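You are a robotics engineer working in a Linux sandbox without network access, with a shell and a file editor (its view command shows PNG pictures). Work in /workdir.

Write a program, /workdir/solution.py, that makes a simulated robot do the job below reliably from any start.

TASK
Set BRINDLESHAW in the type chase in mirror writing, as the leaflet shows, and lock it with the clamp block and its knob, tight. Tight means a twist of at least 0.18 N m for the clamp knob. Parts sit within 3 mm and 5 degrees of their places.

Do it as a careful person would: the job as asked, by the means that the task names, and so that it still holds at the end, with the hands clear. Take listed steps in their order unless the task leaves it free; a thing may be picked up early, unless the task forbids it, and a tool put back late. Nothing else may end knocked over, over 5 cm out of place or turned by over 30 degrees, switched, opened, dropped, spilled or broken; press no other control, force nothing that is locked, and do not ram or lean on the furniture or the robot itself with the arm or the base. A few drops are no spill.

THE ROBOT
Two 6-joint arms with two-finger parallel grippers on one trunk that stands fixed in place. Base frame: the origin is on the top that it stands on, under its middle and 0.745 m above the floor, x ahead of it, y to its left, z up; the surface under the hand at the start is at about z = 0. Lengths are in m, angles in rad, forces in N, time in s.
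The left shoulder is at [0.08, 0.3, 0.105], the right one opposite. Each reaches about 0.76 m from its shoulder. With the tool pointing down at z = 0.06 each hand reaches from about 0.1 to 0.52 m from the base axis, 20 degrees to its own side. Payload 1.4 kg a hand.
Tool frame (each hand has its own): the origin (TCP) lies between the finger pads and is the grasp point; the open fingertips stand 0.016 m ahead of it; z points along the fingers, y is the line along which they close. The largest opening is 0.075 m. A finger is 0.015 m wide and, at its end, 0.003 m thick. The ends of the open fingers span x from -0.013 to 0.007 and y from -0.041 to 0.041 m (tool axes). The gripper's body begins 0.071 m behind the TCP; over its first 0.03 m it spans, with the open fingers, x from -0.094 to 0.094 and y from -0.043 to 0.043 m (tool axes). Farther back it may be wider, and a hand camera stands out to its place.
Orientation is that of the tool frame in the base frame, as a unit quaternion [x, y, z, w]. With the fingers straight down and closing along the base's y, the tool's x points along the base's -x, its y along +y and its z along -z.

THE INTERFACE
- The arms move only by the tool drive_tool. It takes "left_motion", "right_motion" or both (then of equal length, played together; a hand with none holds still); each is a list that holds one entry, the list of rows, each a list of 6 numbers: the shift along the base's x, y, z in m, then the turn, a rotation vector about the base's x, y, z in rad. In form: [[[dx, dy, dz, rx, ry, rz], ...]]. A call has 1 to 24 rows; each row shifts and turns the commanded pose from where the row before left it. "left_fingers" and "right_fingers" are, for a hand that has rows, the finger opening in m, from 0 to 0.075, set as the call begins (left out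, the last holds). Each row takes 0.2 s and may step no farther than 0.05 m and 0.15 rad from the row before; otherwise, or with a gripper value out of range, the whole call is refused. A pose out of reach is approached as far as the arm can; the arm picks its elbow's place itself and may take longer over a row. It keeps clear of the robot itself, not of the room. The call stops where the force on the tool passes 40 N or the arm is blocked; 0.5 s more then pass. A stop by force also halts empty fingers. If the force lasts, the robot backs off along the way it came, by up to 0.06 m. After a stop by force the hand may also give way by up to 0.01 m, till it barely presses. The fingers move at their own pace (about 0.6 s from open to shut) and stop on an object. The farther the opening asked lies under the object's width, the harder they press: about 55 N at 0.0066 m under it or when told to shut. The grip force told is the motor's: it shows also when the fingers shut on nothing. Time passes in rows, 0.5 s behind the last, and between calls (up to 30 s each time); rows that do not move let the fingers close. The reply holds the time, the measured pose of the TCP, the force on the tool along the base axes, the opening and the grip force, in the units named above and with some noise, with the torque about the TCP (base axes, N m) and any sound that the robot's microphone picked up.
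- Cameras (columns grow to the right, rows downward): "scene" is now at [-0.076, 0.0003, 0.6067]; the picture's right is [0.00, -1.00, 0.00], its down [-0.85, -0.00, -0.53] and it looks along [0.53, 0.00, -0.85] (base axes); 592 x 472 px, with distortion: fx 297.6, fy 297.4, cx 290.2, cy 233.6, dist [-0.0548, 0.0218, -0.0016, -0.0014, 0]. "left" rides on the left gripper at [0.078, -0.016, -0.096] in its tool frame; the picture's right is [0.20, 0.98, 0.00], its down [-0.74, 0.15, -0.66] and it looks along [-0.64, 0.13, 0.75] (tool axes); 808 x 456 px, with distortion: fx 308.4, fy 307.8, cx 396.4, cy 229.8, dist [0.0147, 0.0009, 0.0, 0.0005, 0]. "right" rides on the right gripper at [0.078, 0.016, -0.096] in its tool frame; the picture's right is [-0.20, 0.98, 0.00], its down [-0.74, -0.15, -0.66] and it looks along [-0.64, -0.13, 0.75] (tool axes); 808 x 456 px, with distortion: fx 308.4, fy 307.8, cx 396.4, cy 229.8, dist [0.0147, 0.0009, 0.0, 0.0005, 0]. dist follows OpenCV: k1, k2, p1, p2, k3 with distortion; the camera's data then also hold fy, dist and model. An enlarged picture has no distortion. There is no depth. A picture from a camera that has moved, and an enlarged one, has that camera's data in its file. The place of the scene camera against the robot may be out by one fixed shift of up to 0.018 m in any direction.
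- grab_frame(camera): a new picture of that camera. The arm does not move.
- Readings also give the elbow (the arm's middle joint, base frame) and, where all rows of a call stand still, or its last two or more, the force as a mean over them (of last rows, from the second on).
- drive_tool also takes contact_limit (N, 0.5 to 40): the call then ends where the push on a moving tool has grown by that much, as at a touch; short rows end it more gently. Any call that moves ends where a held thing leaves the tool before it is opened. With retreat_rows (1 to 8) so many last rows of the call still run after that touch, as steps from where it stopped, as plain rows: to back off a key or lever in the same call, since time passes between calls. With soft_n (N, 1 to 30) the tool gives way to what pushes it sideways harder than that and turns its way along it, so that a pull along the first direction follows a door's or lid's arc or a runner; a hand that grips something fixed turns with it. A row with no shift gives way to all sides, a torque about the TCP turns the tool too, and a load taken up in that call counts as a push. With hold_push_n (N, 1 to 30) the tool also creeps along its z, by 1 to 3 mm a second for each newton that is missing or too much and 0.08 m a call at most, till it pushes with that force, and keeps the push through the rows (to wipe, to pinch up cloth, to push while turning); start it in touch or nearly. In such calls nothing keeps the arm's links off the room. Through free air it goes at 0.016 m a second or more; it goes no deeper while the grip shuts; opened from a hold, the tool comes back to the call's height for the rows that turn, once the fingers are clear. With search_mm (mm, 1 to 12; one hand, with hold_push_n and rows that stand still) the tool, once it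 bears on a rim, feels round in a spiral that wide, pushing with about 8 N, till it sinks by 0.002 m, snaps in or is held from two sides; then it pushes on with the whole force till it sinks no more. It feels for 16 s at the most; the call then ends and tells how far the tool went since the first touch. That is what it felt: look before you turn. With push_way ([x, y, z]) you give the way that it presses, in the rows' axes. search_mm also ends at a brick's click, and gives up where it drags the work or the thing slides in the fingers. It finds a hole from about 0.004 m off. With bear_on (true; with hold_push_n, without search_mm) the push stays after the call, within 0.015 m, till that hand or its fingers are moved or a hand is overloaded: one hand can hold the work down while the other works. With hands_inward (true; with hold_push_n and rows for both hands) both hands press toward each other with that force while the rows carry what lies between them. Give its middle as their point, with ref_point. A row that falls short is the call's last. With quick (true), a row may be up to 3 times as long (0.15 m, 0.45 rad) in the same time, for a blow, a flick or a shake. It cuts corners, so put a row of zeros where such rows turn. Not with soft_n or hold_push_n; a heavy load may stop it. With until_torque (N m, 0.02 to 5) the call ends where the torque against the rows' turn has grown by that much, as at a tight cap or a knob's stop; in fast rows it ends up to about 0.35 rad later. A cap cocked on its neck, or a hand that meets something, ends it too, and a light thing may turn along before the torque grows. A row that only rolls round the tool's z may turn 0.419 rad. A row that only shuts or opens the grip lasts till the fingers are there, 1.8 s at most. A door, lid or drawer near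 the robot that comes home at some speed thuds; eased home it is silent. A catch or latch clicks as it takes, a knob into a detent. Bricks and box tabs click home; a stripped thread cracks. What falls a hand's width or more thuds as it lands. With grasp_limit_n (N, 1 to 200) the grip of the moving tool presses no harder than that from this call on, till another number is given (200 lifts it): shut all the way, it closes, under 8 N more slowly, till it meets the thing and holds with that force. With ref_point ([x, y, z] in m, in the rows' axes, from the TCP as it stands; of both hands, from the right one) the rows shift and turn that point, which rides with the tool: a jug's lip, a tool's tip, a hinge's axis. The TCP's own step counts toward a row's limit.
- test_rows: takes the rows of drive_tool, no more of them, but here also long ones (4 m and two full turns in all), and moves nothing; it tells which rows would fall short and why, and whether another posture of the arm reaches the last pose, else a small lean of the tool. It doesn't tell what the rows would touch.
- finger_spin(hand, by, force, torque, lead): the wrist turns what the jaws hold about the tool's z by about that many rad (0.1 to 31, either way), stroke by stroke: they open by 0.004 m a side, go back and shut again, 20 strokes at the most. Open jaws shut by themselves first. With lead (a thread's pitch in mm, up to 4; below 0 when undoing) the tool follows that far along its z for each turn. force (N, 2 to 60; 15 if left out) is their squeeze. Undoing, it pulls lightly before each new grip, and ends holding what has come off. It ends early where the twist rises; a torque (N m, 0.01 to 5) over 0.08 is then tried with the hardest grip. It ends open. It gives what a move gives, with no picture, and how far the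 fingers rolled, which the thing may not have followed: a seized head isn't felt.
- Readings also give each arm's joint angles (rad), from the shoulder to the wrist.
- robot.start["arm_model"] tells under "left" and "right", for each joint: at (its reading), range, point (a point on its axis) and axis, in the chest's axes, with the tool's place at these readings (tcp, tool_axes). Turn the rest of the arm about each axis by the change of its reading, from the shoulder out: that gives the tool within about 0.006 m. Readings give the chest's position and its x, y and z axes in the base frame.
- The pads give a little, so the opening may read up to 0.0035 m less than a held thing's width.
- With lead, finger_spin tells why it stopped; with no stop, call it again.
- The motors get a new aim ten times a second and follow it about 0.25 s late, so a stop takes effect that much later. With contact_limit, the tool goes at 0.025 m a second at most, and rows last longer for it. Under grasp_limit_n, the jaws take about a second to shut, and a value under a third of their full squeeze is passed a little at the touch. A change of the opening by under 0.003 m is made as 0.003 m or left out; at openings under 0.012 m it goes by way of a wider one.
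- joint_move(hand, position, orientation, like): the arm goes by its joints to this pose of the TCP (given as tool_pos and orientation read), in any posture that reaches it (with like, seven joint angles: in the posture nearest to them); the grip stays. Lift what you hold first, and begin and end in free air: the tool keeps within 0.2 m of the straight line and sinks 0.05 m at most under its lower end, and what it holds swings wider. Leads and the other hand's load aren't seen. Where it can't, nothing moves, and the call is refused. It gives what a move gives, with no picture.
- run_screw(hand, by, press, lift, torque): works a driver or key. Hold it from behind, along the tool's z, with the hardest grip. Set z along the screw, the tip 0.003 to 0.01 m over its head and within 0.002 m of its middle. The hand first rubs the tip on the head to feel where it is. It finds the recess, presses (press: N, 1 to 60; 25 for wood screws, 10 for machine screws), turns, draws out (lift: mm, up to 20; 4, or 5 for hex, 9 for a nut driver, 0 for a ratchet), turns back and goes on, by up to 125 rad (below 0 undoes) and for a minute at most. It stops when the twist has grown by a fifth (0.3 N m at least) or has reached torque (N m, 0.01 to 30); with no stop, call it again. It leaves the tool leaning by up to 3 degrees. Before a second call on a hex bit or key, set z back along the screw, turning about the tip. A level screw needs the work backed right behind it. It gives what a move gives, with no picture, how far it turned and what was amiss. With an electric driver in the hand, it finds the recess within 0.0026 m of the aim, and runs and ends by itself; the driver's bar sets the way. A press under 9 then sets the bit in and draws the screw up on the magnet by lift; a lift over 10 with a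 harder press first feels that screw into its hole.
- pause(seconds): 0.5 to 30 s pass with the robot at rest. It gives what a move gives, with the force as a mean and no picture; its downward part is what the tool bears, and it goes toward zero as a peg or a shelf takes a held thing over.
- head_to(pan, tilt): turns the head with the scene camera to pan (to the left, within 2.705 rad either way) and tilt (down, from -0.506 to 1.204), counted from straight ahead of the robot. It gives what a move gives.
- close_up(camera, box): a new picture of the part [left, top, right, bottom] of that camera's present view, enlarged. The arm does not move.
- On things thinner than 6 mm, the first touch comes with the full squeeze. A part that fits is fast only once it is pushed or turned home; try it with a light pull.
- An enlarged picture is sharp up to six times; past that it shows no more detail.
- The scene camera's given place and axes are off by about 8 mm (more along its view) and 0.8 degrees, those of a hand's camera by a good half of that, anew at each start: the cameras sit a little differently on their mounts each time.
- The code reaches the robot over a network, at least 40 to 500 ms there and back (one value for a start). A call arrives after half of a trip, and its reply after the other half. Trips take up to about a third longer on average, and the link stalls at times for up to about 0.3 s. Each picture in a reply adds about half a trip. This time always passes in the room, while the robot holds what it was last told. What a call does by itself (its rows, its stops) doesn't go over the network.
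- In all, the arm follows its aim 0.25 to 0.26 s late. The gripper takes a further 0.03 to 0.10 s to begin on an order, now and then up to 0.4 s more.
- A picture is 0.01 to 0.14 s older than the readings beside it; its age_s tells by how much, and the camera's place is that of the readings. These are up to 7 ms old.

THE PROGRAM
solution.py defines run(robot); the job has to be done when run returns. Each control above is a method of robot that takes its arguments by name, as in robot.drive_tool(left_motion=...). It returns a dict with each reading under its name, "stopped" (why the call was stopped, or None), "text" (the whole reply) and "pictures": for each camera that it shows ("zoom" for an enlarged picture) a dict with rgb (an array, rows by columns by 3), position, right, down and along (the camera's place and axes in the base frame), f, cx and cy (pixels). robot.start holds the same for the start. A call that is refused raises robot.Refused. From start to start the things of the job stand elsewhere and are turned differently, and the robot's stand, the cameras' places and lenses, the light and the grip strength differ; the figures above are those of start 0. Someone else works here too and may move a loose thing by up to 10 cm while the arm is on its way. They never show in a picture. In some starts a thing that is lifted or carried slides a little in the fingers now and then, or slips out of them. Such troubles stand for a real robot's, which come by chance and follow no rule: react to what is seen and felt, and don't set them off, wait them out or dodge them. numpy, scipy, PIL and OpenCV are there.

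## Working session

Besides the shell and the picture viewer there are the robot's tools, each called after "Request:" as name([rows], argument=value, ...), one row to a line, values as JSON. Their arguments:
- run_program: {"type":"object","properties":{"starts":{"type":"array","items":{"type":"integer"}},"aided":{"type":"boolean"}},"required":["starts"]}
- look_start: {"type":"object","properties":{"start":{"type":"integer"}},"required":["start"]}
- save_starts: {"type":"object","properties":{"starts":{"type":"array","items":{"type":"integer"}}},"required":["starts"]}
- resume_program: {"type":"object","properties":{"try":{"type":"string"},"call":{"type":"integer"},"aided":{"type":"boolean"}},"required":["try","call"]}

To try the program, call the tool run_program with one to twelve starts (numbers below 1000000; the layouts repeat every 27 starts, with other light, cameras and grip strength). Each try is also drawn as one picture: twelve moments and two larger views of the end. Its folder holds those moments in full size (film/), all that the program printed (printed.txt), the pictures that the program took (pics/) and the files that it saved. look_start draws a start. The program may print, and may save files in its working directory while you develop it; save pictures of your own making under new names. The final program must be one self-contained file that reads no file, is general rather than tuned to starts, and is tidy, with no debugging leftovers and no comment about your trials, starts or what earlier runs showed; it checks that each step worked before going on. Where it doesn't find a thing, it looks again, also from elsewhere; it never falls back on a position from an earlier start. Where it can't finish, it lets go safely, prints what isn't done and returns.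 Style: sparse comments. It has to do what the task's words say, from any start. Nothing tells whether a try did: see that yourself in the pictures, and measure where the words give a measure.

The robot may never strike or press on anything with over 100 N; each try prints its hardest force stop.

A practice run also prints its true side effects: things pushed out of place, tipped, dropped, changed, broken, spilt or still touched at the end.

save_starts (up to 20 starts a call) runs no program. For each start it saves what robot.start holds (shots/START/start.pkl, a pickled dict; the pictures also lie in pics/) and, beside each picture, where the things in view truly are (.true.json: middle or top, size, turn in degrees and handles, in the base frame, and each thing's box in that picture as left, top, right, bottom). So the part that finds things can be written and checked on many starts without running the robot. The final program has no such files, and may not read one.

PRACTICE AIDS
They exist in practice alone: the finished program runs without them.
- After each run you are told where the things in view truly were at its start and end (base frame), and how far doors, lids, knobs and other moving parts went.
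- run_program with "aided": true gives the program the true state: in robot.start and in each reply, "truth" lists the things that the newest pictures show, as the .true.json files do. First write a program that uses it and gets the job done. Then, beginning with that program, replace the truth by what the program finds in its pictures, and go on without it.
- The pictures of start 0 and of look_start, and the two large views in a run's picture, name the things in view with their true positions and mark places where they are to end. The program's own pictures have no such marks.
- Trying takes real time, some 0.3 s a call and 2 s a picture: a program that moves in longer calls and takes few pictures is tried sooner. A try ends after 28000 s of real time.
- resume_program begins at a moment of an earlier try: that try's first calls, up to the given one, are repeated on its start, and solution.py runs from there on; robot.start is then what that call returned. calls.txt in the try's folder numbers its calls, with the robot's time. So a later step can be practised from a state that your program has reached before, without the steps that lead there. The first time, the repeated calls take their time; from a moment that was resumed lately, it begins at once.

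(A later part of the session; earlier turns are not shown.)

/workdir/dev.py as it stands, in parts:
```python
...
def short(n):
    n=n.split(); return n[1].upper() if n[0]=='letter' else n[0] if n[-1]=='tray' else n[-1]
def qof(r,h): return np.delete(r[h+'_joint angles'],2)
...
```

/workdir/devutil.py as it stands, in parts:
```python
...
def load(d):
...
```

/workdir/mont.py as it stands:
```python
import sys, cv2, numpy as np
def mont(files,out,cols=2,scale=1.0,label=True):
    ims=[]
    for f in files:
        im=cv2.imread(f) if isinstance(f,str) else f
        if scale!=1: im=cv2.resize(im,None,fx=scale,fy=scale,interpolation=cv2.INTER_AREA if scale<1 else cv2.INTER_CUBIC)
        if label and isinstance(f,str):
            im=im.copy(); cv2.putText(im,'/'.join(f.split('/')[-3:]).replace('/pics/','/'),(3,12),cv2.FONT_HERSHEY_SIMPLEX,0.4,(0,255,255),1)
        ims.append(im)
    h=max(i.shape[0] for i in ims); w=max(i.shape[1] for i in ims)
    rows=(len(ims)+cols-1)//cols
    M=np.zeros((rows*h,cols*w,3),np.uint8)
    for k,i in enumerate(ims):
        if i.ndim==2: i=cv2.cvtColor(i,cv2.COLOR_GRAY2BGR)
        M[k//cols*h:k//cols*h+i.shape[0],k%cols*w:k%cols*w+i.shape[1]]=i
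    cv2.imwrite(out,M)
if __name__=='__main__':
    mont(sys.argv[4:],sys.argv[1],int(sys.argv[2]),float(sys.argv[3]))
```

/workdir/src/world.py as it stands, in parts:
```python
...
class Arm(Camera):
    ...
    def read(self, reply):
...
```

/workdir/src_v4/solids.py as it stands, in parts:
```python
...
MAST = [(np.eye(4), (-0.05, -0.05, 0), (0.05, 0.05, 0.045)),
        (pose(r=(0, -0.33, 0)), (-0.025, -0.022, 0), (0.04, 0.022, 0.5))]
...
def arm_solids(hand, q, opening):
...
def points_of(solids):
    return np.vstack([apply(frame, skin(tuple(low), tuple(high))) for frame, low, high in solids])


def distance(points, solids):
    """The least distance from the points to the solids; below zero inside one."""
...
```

```bash
cd /workdir && python3 - <<'E'
exec(open('dev.py').read())
for d,N,L in (('020_start9',435,'S'),('020_start13',114,'R'),('020_start17',300,'D'),('019_start2',574,'A')):
    print('==',d)
    for l in open(f'runs/{d}/notes.txt'):
        w=l.split()
        if w[0].isdigit() and N-14<=int(w[0])<=N and w[1] in('direct','at','gripped'): print(l.rstrip())
    for n,name,a,r in load('runs/'+d):
        if N-2<=n<=N+1 and name=='drive_tool':
            h='left' if 'left_motion' in a else 'right'
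            t=[t for t in r['truth'] if short(t['name'])==L]
            print(n,r['t'],len(a[h+'_motion'][0]),a.get(h+'_fingers'),r[h+'_tool_pos'],r[h+'_gripper_width'],r[h+'_grip_force'],r.get('sound'),[(x['centre'],x['size'],x['yaw'],x['foot_top_z']) for x in t])
        if n==N and name=='drive_tool': print([l for l in r['text'].split('\n') if 'stop' in l or 'sound' in l or 'hear' in l])
E
diff <(grep -A22 "def pick" src_v2/job.py) <(grep -A22 "def pick" src/job.py) | head -60
```

```text
== 020_start9
430 at grasp [ 0.8  0.2 -0.2 -0.2  0.1 -0.4]
431 gripped 0.0201 50.4
434 674.2 24 None [0.36, -0.1255, 0.0852] 0.0201 50.1 None [([0.358, -0.123, 0.069], [0.014, 0.021, 0.023], -148.0, [0.057, 0.082])]
435 676.3 16 None [0.3835, -0.1305, 0.0853] 0.0133 0.1 None [([0.338, -0.121, 0.011], [0.014, 0.021, 0.023], -102.0, [0.0, 0.021])]
['stopped in row 7 (right hand): the held thing left the tool; the commanded pose is now the measured one']
436 677.9 4 0.075 [0.1791, 0.4581, 0.1507] 0.075 0.0 None [([0.338, -0.121, 0.011], [0.014, 0.021, 0.023], -102.0, [0.0, 0.021])]
== 020_start13
100 direct R left 0.6 [0.0 2.8 0.0]
110 at grasp [-0.6  0.9 -0.8 -0.3 -0.0 -0.0]
111 gripped 0.0202 48.7
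112 139.5 6 None [0.3405, 0.3513, 0.0788] 0.0202 49.9 None [([0.343, 0.352, 0.064], [0.014, 0.021, 0.023], -71.0, [0.052, 0.076])]
114 141.7 24 None [0.3278, 0.3077, 0.0799] 0.0132 0.1 None [([0.342, 0.324, 0.015], [0.014, 0.021, 0.023], -63.0, [0.004, 0.027])]
['stopped in row 7 (left hand): the held thing left the tool; the commanded pose is now the measured one']
115 143.1 4 0.035 [0.3278, 0.3077, 0.08] 0.0353 0.1 None [([0.342, 0.324, 0.015], [0.014, 0.021, 0.023], -63.0, [0.004, 0.027])]
== 020_start17
286 direct D left 0.0 [3.1 0.0 0.0]
298 at grasp [-0.2 -0.3  0.1 -0.0 -0.2 -0.1]
299 gripped 0.0202 53.6
298 439.9 5 None [0.2619, 0.0243, 0.0317] 0.0446 0.0 None [([0.269, 0.041, 0.012], [0.015, 0.021, 0.023], 31.0, [0.0, 0.023])]
299 442.0 5 0.013000000000000001 [0.262, 0.0245, 0.0312] 0.0202 53.6 None [([0.269, 0.041, 0.012], [0.015, 0.021, 0.023], 31.0, [0.0, 0.023])]
300 444.7 6 None [0.2627, 0.0253, 0.0858] 0.0131 0.1 None [([0.272, 0.017, 0.011], [0.015, 0.021, 0.023], 15.0, [0.0, 0.021])]
['stopped in row 6 (left hand): the held thing left the tool; the commanded pose is now the measured one']
301 446.4 4 0.035 [0.2628, 0.0254, 0.0858] 0.0352 0.1 None [([0.272, 0.017, 0.011], [0.015, 0.021, 0.023], 15.0, [0.0, 0.021])]
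== 019_start2
564 direct A right 0.6 [0.0 2.8 0.0]
572 at grasp [-0.7  0.7  0.2 -0.2  0.0 -0.1]
573 gripped 0.0202 49.1
572 988.0 5 None [0.2272, -0.15, 0.0258] 0.0448 0.0 None [([0.231, -0.145, 0.012], [0.018, 0.021, 0.023], 28.0, [0.0, 0.023])]
573 990.1 5 0.013000000000000005 [0.2277, -0.1503, 0.0249] 0.0202 49.1 None [([0.231, -0.144, 0.012], [0.018, 0.021, 0.023], 27.0, [0.0, 0.023])]
574 992.2 6 None [0.2284, -0.1507, 0.0801] 0.0133 0.1 None [([0.22, -0.178, 0.011], [0.018, 0.021, 0.023], -22.0, [0.0, 0.021])]
['stopped in row 6 (right hand): the held thing left the tool; the commanded pose is now the measured one']
575 994.1 4 0.0402 [0.1986, 0.4556, 0.1545] 0.0402 0.1 None [([0.22, -0.178, 0.011], [0.018, 0.021, 0.023], -22.0, [0.0, 0.021])]
3d2
<         self.search(name, "chase")
5,23c4,23
<         width, planned = width_in(name, g), w[name]
<         self.travel(arm, carried(planned) @ g, fingers=width + 0.024)
<         self.spot_again(arm, name)
<         if name == "knob":
<             g = pose(r=(0, 0, yaw_of(planned) - yaw_of(w[name]))) @ g
<         if apart(planned, w[name]) > 0.03 or self.effort(arm, w[name], g, self.surroundings(arm), 0.04) is None:
<             raise Trouble(f"{name} lies elsewhere")
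<         above = size_of(name)[2] + 0.005 - finger_reach(g, 0)[0]
<         for _ in range(3):
<             arm.settle(lift(above) @ w[name] @ g, tries=2)
<             wanted = w[name] @ g
<             if not self.follow(name, [self.look(arm, apply(w[name], (0, 0, 0.015)), 0.03)]):
<                 raise Trouble(f"{name} is not under the hand")
<             if name == "knob":
<                 g = pose(r=(0, 0, yaw_of(wanted) - yaw_of(w[name] @ g))) @ g
<             if np.linalg.norm(difference(lift(above) @ w[name] @ g, arm.tool, np.zeros(3))[:2]) < 0.9 * MM:
<                 break
<         arm.line(w[name] @ g)
<         note("at grasp", difference(w[name] @ g, arm.tool, np.zeros(3)) * U)
---
>         self.tried[name, arm, g.tobytes()] += 1
>         self.reach(arm, name, g)
>         width = width_in(name, g)
>         arm.grip(max(width - 0.008, 0), 5)
>         note("gripped", arm.opening, arm.squeeze)
>         if abs(arm.opening - width) > 0.004 or arm.squeeze < 15:
>             raise Trouble(f"{name} is not between the fingers")
>         t = w[name]
>         w.forget(name)
>         arm.holds, arm.in_hand = name, inv(arm.tool) @ t
>         arm.in_hand[1, 3] -= apply(arm.in_hand, (0, 0, 0.015))[1]
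>         arm.line(carried(t) @ inv(t) @ arm.tool, 0.012)
>         self.check_held(arm)
> 
>     def look_at_held(self, arm):
>         return self.look(arm, apply(arm.tool @ arm.in_hand, (0, 0, 0.012)), 0.03 + 0.02 * (arm.holds == "block"))
> 
>     def check_held(self, arm, view=None):
>         if arm.squeeze < 10 or not self.sight_held(arm, view or self.look_at_held(arm)):
>             raise Trouble(f"{arm.holds} is not seen in the hand")
```

```bash
cd /workdir && python3 - <<'E'
exec(open('dev.py').read())
import re
for d in sorted(glob.glob('runs/01[6-9]_*')+glob.glob('runs/020_*')):
    for n,name,a,r in load(d):
        for k,v in r.items():
            if 'out of reach' in k:
                h=k.split()[0]; q=qof(r,h); own=arm_solids(h,q,round(r[h+'_gripper_width'],3))
                dist=[[round(distance(points_of([own[i]]),[own[j]])*1e3) for j in range(3)] for i in (5,6,7,8,9,10,11)]
                print(d[5:],n,h,q.round(2),np.round(r[h+'_tool_pos'],3),round(r[h+'_gripper_width'],3),v[:110],'| mast',round(distance(points_of(own[1:]),MAST)*1e3),'self',np.min(dist,1),np.argmin(dist,1))
E
awk '$1>=170 && $1<=212' runs/020_start14/notes.txt | grep -v "settle\|truth"| cut -c1-150
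```

```text
019_start5 535 left [-0.26 -0.46  2.47  1.2   1.52  0.96] [0.176 0.286 0.056] 0.053 row 3 (row 3: the arm would meet the robot's body; short by 0.004 m and 0.017 rad) | mast 190 self [57 37 15 15  2 15 21] [0 0 0 0 0 0 0]
020_start14 211 right [ 0.88 -0.47  2.53  1.14  1.33  1.38] [ 0.076 -0.152  0.054] 0.045 row 6 (row 6: the arm would meet the robot's body; short by 0.003 m and 0.0 rad) | mast 70 self [42 43 33 45 21 38 47] [0 0 0 0 0 0 0]
020_start14 218 right [ 0.88 -0.46  2.53  1.13  1.34  1.38] [ 0.078 -0.152  0.053] 0.045 row 6 (row 6: the arm would meet the robot's body; short by 0.003 m and 0.0 rad) | mast 70 self [42 43 33 46 21 38 47] [0 0 0 0 0 0 0]
020_start14 225 right [ 0.88 -0.46  2.53  1.14  1.34  1.38] [ 0.077 -0.153  0.053] 0.045 row 6 (row 6: the arm would meet the robot's body; short by 0.004 m and 0.017 rad) | mast 70 self [42 43 33 46 21 38 47] [0 0 0 0 0 0 0]
020_start14 239 right [ 1.27 -0.5   2.52  1.05  1.18 -1.35] [ 0.081 -0.152  0.041] 0.045 row 3 (row 3: the arm would meet the robot's body; short by 0.004 m and 0.0 rad) | mast 58 self [45 54 40 45 31 51 62] [0 0 0 0 0 0 0]
020_start14 247 right [ 0.87 -0.46  2.53  1.13  1.33  1.37] [ 0.078 -0.152  0.053] 0.045 row 6 (row 6: the arm would meet the robot's body; short by 0.004 m and 0.0 rad) | mast 71 self [41 43 33 45 21 38 47] [0 0 0 0 0 0 0]
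020_start14 259 right [ 1.27 -0.49  2.51  1.05  1.18 -1.33] [ 0.082 -0.152  0.041] 0.045 row 2 (row 2: the arm would meet the robot's body; short by 0.003 m and 0.0 rad) | mast 58 self [46 55 41 45 31 52 62] [0 0 0 0 0 0 0]
020_start14 267 right [ 0.87 -0.47  2.52  1.14  1.32  1.37] [ 0.077 -0.152  0.055] 0.045 row 6 (row 6: the arm would meet the robot's body; short by 0.004 m and 0.0 rad) | mast 71 self [43 42 33 46 21 38 47] [0 0 0 0 0 0 0]
020_start14 278 right [ 1.43 -0.45  2.5   1.03  1.34 -1.19] [ 0.082 -0.152  0.038] 0.045 row 3 (row 3: the arm would meet the robot's body; short by 0.004 m and 0.0 rad) | mast 50 self [51 60 43 43 34 54 64] [0 0 0 0 0 0 0]
020_start6 722 right [-1.53 -0.39  2.51  0.95  1.6   0.96] [ 0.098 -0.451  0.03 ] 0.053 row 4 (row 4: the arm would meet the robot's body; short by 0.005 m and 0.0 rad) | mast 170 self [52 66 47 38 37 55 65] [0 0 0 0 0 0 0]
174 route left 0 12 0.025
175 route right 0 20 0.025
178 verify right knob 0.84 0.81 164 [-1.0  3.4  0.8  0.2  0.4 -0.7]
178 NEW knob
178 direct B right 0.96 [0.0 2.8 0.0]
178 route right 0 10 0.025
180 verify right B 0.84 0.87 111 [-0.2  0.3  0.8 -0.3 -0.6 -5.2]
183 follow B 0.82 0.83 108 [-0.2  0.2  0.5 -0.0 -0.1  0.3]
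184 at grasp [ 1.1  0.2 -0.2 -0.0  0.1 -0.0]
185 gripped 0.0199 53.5
187 held B 1 0.8 61 [ 1.3 -0.4 -0.3  0.2 -0.3  0.4]
187 grip low, front 11.5 3.6
187 route right 0 34 0.025
191 follow chase 0.9 0.9 309 [-3.8  2.8 -0.3  0.4 -1.8 -0.2]
192 held B 1 0.99 10 [-0.3 -0.3 -0.0 -0.1  0.2  0.0]
192 held B 3 0.99 11 [-1.8  0.2  1.2 -0.0  1.8  0.1]
192 held B 6 0.99 11 [-1.9  0.2  1.3 -0.0  1.5  0.1]
192 TROUBLE B is not seen in the hand
193 grip low, front 11.5 3.6
193 route right 0 1 0.025
196 follow chase 0.87 0.9 313 [-1.2 -0.3 -0.4  0.1 -1.1 -0.0]
197 held B 1 0.96 11 [-1.0  0.1  0.6  0.0  0.9  0.0]
197 held B 3 0.98 11 [-1.4  0.2  1.2  0.1 -1.0  0.1]
197 held B 6 0.98 10 [-1.0  0.1  1.6  0.1 -8.5  0.1]
197 TROUBLE B is not seen in the hand
198 route right 0 6 0.025
201 held B 1 0.8 61 [-0.3 -0.0  0.2 -0.0 -0.2  0.1]
207 verify right B 0.78 0.85 111 [-1.8  0.9  3.3  0.5 -1.2 -0.4]
207 direct B right 0.3 [3.1 0.0 0.3]
207 route right 3 46 0.025
210 verify right B 0.75 0.74 125 [ 0.5 -0.6  2.6  0.1 -0.2 -0.8]
211 STOPPED right hand out of reach, approached as far as the arm can [  9.5  15.8  22.5 -30.6  22.6  18.7]
211 TROUBLE right hand out of reach, approached as far as the arm can
```

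```bash
cd /workdir && ls && wc src/*.py && cat build.sh && cat src/kin.py src/view.py src/track.py
```

```text
an1.pkl
an1.py
an10.py
an11.py
an12.py
an13.py
an14.py
an15.py
an16.py
an17.py
an18.py
an19.py
an2.py
an20.py
an21.py
an22.py
an23.py
an24.py
an25.py
an26.py
an27.py
an28.py
an29.py
an3.py
an30.py
an31.py
an32.py
an33.py
an34.py
an35.py
an36.py
an37.py
an38.py
an39.py
an4.py
an40.py
an41.py
an5.py
an6.py
an7.py
an8.py
an9.py
blocks.pkl
build.sh
calib0.py
calib1.py
calib2.py
calib3.py
calib4.py
calib5.py
calib6.py
calib7.py
calib8.py
cap
cap.py
cards.pkl
dev.py
devutil.py
ed.py
feas.py
lay.py
layouts.pkl
mont.py
offline.py
pics
plot.py
replay.py
runs
shots
sol_v2.py
solution.py
src
src_old
src_v1
src_v2
src_v3
src_v4
start0
t1.py
v
   108    375   3423 src/devlog.py
    21    136   1230 src/e1.py
    61    432   3097 src/e2.py
    29    192   1475 src/e3.py
    32    190   1331 src/e4.py
   182    970   7972 src/e5.py
    34    344   1837 src/e6.py
    48    297   2338 src/e7.py
    34    124   1189 src/e8.py
    52    247   2293 src/e9.py
    60    273   2300 src/exparm.py
   137   1011   7712 src/find.py
   507   2716  23871 src/job.py
    74    386   2462 src/kin.py
   254   1798  12296 src/models.py
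     2      5     34 src/parts.py
   219   1497  10960 src/plan.py
   223   1454  11713 src/sight.py
    69    421   2975 src/solids.py
   142    970   6987 src/track.py
    56    330   2465 src/view.py
   293   1449  12574 src/world.py
  2637  15617 122534 total
#!/bin/sh
cd /workdir/src && cat kin.py view.py track.py models.py solids.py find.py world.py sight.py "$@" devlog.py > ../solution.py && cd .. && python3 -c "import ast;ast.parse(open('solution.py').read())"
import math
from collections import Counter, namedtuple
from contextlib import suppress
from functools import lru_cache
from itertools import permutations, takewhile

import cv2
import numpy as np
from scipy.ndimage import gaussian_filter1d, maximum_filter1d
from scipy.spatial.transform import Rotation

MM = 0.001
SIDE = {"left": 1.0, "right": -1.0}
SHOULDER_R, SHOULDER_Z = 0.02, 0.105
UPPER, FORE, FORE_BEND, WRIST = 0.264, 0.25224, 0.2402, 0.0739
TCP_X, TCP_Z = 0.0441, 0.1663
Q_LOW = np.array([-2.583, -1.535, 0.26, -1.535, 0.035, -2.059])
Q_HIGH = np.array([3.019, 2.059, 3.054, 1.535, 3.106, 2.059])


def rot(v):
    return cv2.Rodrigues(np.asarray(v, float))[0]


def rotvec(m):
    return Rotation.from_matrix(m[:3, :3]).as_rotvec()


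def pose(p=(0, 0, 0), r=(0, 0, 0)):
    t = np.eye(4)
    t[:3, :3] = r if np.ndim(r) == 2 else rot(r)
    t[:3, 3] = p
    return t


def inv(t):
    return pose(-t[:3, :3].T @ t[:3, 3], t[:3, :3].T)


def apply(t, p):
    return np.asarray(p, float) @ t[:3, :3].T + t[:3, 3]


def chain(hand, q):
    s = SIDE[hand]
    base = pose((0.06, 0.3 * s, SHOULDER_Z), (0, 0, -s * q[0]))
    upper = base @ pose((SHOULDER_R, 0, 0), (0, q[1], 0))
    fore = upper @ pose((0, 0, UPPER), (0, q[2], 0))
    wrist = fore @ pose((-FORE * math.sin(FORE_BEND), 0, FORE * math.cos(FORE_BEND)), (0, q[3], 0))
    swing = wrist @ pose((0, 0, WRIST), (-s * (q[4] - math.pi / 2), 0, 0))
    roll = swing @ pose(r=(0, 0, -s * q[5]))
    return base, upper, fore, wrist, swing, roll, roll @ pose((TCP_X, 0, TCP_Z))


def forward(hand, q):
    return chain(hand, q)[-1]


def inverse(hand, t):
    """The joints for a tool pose; the arm is stretched out if the pose is beyond its reach."""
    s = SIDE[hand]
    w = apply(t, (-TCP_X, 0, -TCP_Z)) - (0.06, 0.3 * s, SHOULDER_Z)
    heading = math.atan2(w[1], w[0])
    m = rot((0, 0, -heading)) @ t[:3, :3]
    pitch = math.atan2(m[0, 2], m[2, 2]) % (2 * math.pi)
    swing = -math.asin(np.clip(m[1, 2], -1, 1))
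    roll = math.atan2(m[1, 0], m[1, 1])
    r = math.hypot(w[0], w[1]) - SHOULDER_R - WRIST * math.sin(pitch)
    z = w[2] - WRIST * math.cos(pitch)
    c = np.clip((r * r + z * z - UPPER ** 2 - FORE ** 2) / (2 * UPPER * FORE), -1, 1)
    bend = math.acos(c)
    lift = math.atan2(r, z) - math.atan2(FORE * math.sin(bend), UPPER + FORE * c)
    elbow = bend + FORE_BEND
    return np.array([-s * heading, lift, elbow, pitch - lift - elbow, math.pi / 2 - s * swing, -s * roll])


class View:
    """A picture, seen from where its camera is believed to be."""

    def __init__(self, pic, camera):
        self.camera = camera
        self.rgb = np.asarray(pic["rgb"], np.float32)
        self.root = np.sqrt(self.rgb + 8)
        self.h, self.w = self.rgb.shape[:2]
        self.f = np.array([pic["f"], pic.get("fy", pic["f"])])
        self.c = np.array([pic["cx"], pic["cy"]])
        self.dist = np.array(pic.get("dist", np.zeros(5)), float)
        self.hidden = np.zeros((self.h, self.w), np.float32)

    @property
    def eye(self):
        return self.camera.eye

    def pixels(self, p):
        z = np.maximum(p[..., 2], 1e-3)
        x, y = p[..., 0] / z, p[..., 1] / z
        k1, k2, p1, p2 = self.dist[:4]
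        r = np.minimum(x * x + y * y, 4.0)
        g = 1 + k1 * r + k2 * r * r
        return np.stack([x * g + 2 * p1 * x * y + p2 * (r + 2 * x * x),
                         y * g + p1 * (r + 2 * y * y) + 2 * p2 * x * y], -1) * self.f + self.c

    def project(self, p):
        return self.pixels(apply(inv(self.eye), p))

    def on_level(self, uv, z):
        k = np.array([[self.f[0], 0, self.c[0]], [0, self.f[1], self.c[1]], [0, 0, 1]])
        xy = cv2.undistortPoints(np.asarray(uv, float).reshape(-1, 1, 2), k, self.dist).reshape(-1, 2)
        eye = self.eye
        d = np.column_stack([xy, np.ones(len(xy))]) @ eye[:3, :3].T
        return eye[:3, 3] + d * ((z - eye[2, 3]) / np.minimum(d[:, 2], -1e-3))[:, None]

    def inside(self, uv, margin=0.0):
        u, v = uv[..., 0], uv[..., 1]
        return (u > margin) & (u < self.w - 1 - margin) & (v > margin) & (v < self.h - 1 - margin)

    def sample(self, uv, image):
        uv = np.clip(uv, -1e4, 1e4).astype(np.float32)
        return cv2.remap(image, uv[..., 0], uv[..., 1], cv2.INTER_LINEAR)

    def colours(self, points, blur=0.0):
        """The colours at a grid of points in the room, and which of them are in view."""
        uv = self.project(points)
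        rgb = cv2.GaussianBlur(self.rgb, (0, 0), blur) if blur > 0.5 else self.rgb
        return self.sample(uv, rgb), self.inside(uv, 1) & (self.sample(uv, self.hidden) < 0.5)

    def hide(self, solids):
        uv = np.stack(np.meshgrid(np.arange(2, self.w, 5), np.arange(2, self.h, 5)), -1)
        hit = shadowed(self.on_level(uv, 0.02), self.eye[:3, 3], solids).reshape(uv.shape[:2])
        self.hidden = np.maximum(self.hidden, cv2.resize(hit.astype(np.float32), (self.w, self.h)))


# Edge samples are rows of (point, tangent, colour change to the tangent's left; zeros for any change).
def edge(a, b, step, change=(0, 0, 0), trim=0.0008):
    a, b = np.asarray(a, float), np.asarray(b, float)
    length = np.linalg.norm(b - a)
    n = max(int((length - 2 * trim) / step), 0) + 1
    way = (b - a) / length
    s = (np.arange(n) + 0.5) / n * (length - 2 * trim) + trim
    return np.column_stack([a + s[:, None] * way, np.tile(np.r_[way, change], (n, 1))])


def shadowed(points, eye, boxes):
    hit = np.zeros(len(points), bool)
    for frame, low, high in boxes:
        back = inv(frame)
        p = apply(back, points)
        d = apply(back, eye) - p
        d[np.abs(d) < 1e-9] = 1e-9
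        a, b = (np.asarray(low) - p) / d, (np.asarray(high) - p) / d
        near, far = np.minimum(a, b).max(1), np.maximum(a, b).min(1)
        hit |= (near < far) & (far > 0) & (near < 1)
    return hit


def shifted(t, d, pivot):
    """The pose t after a small shift and turn d, in its own axes and about pivot."""
    m = rot(d[3:])
    return t @ pose(d[:3] + pivot - m @ pivot, m)


def difference(a, b, pivot):
    d = inv(a) @ b
    return np.r_[apply(d, pivot) - pivot, rotvec(d)]


class Scan:
    """Edge strength across each model edge, and how the edges move with the pose."""
    STEP, GRAIN = 0.5, 0.06

    def __init__(self, view, model, t, pivot, cov, widest):
        seen = inv(view.eye) @ t
        e = model(inv(seen)[:3, 3])
        p = apply(seen, e[:, :3])
        uv = view.pixels(p)
        keep = view.inside(uv, 4) & (p[:, 2] > 0.03)
        if keep.any():
            keep &= view.sample(uv[None], view.hidden)[0] < 0.5
        e, p, uv = e[keep], p[keep], uv[keep]
        self.count, self.crosswise = len(e), np.abs(e[:, 3]) < 0.9
        if not self.count:
            return
        grad = np.stack([view.pixels(p + 1e-5 * seen[:3, k]) - uv for k in range(3)], -1) / 1e-5
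        along = np.einsum("nik,nk->ni", grad, e[:, 3:6])
        along /= np.linalg.norm(along, axis=1, keepdims=True) + 1e-9
        self.normal = np.column_stack([along[:, 1], -along[:, 0]])
        g = np.einsum("ni,nik->nk", self.normal, grad)
        self.jac = np.column_stack([g, np.cross(e[:, :3] - pivot, g)])
        self.scale = np.median(np.linalg.norm(g, axis=1))
        spread = np.sqrt(np.einsum("ni,ij,nj->n", self.jac, cov, self.jac))
        self.half = int(np.clip(3 * np.percentile(spread, 97), 3, widest) / self.STEP) + 4
        s = np.arange(-self.half, self.half + 1) * self.STEP
        line = uv[:, None] + self.normal[:, None] * s[:, None]
        colour = sum(view.sample(line + along[:, None] * k, view.root) for k in (-1.5, 0, 1.5)) / 3
        change = gaussian_filter1d(colour, 1.6, axis=1, order=1, mode="nearest") / self.STEP
        signed = np.maximum(np.einsum("nsc,nc->ns", change, e[:, 6:9]), 0)
        strength = np.where(e[:, 6:9].any(1)[:, None], signed, np.linalg.norm(change, axis=2) / 1.7)
        shown = view.inside(line, 2) & (view.sample(line, view.hidden) < 0.5)
        a, b, c = strength[:, :-2], strength[:, 1:-1], strength[:, 2:]
        self.peak = np.where((b > a) & (b >= c) & shown[:, 1:-1], b * b / (b * b + self.GRAIN ** 2), 0)
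        self.peak[self.peak < 0.25] = 0
        self.offset = s[1:-1] + self.STEP * 0.5 * (a - c) / np.minimum(a - 2 * b + c, -1e-6)
        self.peak *= np.sqrt(b / (maximum_filter1d(b, 11, axis=1) + 1e-6))

    def field(self, blur):
        s = (np.arange(self.peak.shape[1]) - self.half + 1) * self.STEP
        out = np.zeros_like(self.peak)
        rows = np.arange(self.count)
        for j in np.argsort(-self.peak, axis=1)[:, :8].T:
            bump = np.exp(-0.5 * ((s - self.offset[rows, j][:, None]) / blur) ** 2)
            out = np.maximum(out, self.peak[rows, j][:, None] * bump)
        return out

    def score(self, field, d):
        j = np.rint(d @ self.jac.T / self.STEP).astype(int) + self.half - 1
        return field[np.arange(self.count), np.clip(j, 0, field.shape[1] - 1)].sum(1)

    def match(self, d, blur):
        miss = self.offset - (self.jac @ d)[:, None]
        w = self.peak * np.exp(-0.5 * np.minimum((miss / blur) ** 2, 60))
        j = w.argmax(1)
        rows = np.arange(self.count)
        return miss[rows, j], w[rows, j]


# Support is the share of the edges that were found; ends is that share of those which cross the model's x.
Fit = namedtuple("Fit", "pose info pull support ends count")


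def track(views, model, t, cov, pivot=(0, 0, 0), widest=30, rounds=3):
    """Fits a model's edges to pictures, from the pose t with covariance cov."""
    pivot = np.asarray(pivot, float)
    rng = np.random.default_rng(0)
    first, prior, open_cov = t, np.linalg.inv(cov), cov
    for turn in range(rounds):
        scans = [s for s in (Scan(v, model, t, pivot, open_cov, widest) for v in views) if s.count]
        count = sum(s.count for s in scans)
        if count < 8:
            return Fit(first, np.zeros((6, 6)), np.zeros(6), 0.0, 0.0, count)
        gone = difference(first, t, pivot)
        worth = min(1.0, 40 / count)
        best, cloud = np.zeros(6), open_cov
        for _ in range(7):
            spread = np.median(np.concatenate([np.einsum("ni,ij,nj->n", s.jac, cloud, s.jac) for s in scans])) ** 0.5
            if spread < 0.7:
                break
            d = best + rng.standard_normal((700, 6)) @ np.linalg.cholesky(cloud).T
            d[0] = best
            value = worth * sum(s.score(s.field(max(0.9, 0.35 * spread)), d) for s in scans)
            value -= 0.15 * np.einsum("ni,ij,nj->n", d + gone, prior, d + gone)
            top = d[np.argsort(-value)[:30]]
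            best = top[:4].mean(0)
            cloud = 0.85 * (top - best).T @ (top - best) / len(top) + 0.1 * cloud
        if turn < rounds - 1:
            fields = [s.field(1.0) for s in scans]
            steps = np.linspace(-3, 3, 121)[:, None]
            for way in np.diag(np.sqrt(np.diag(open_cov))):
                d = best + steps * way
                value = worth * sum(s.score(f, d) for s, f in zip(scans, fields))
                best = d[np.argmax(value - 0.15 * np.einsum("ni,ij,nj->n", d + gone, prior, d + gone))]
        for blur in (2.0, 1.5, 1.2, 1.0, 0.8, 0.8):
            info, pull = np.zeros((6, 6)), np.zeros(6)
            for s in scans:
                miss, w = s.match(best, blur)
                info += (s.jac.T * w) @ s.jac * worth / 0.25
                pull += s.jac.T @ (w * miss) * worth / 0.25
            best = best + np.linalg.solve(info + prior, pull - prior @ (best + gone))
        t = shifted(t, best, pivot)
        open_cov = np.linalg.inv(info / 300 + prior) + 0.15 * np.diag(np.diag(cov)) * (turn == 0)
    found = np.concatenate([s.match(best, math.hypot(0.8, 0.15 * MM * s.scale))[1] for s in scans])
    ends = found[np.concatenate([s.crosswise for s in scans])]
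    return Fit(t, info, prior @ difference(first, t, pivot), found.mean(), ends.sum() / max(len(ends), 8), count)
```

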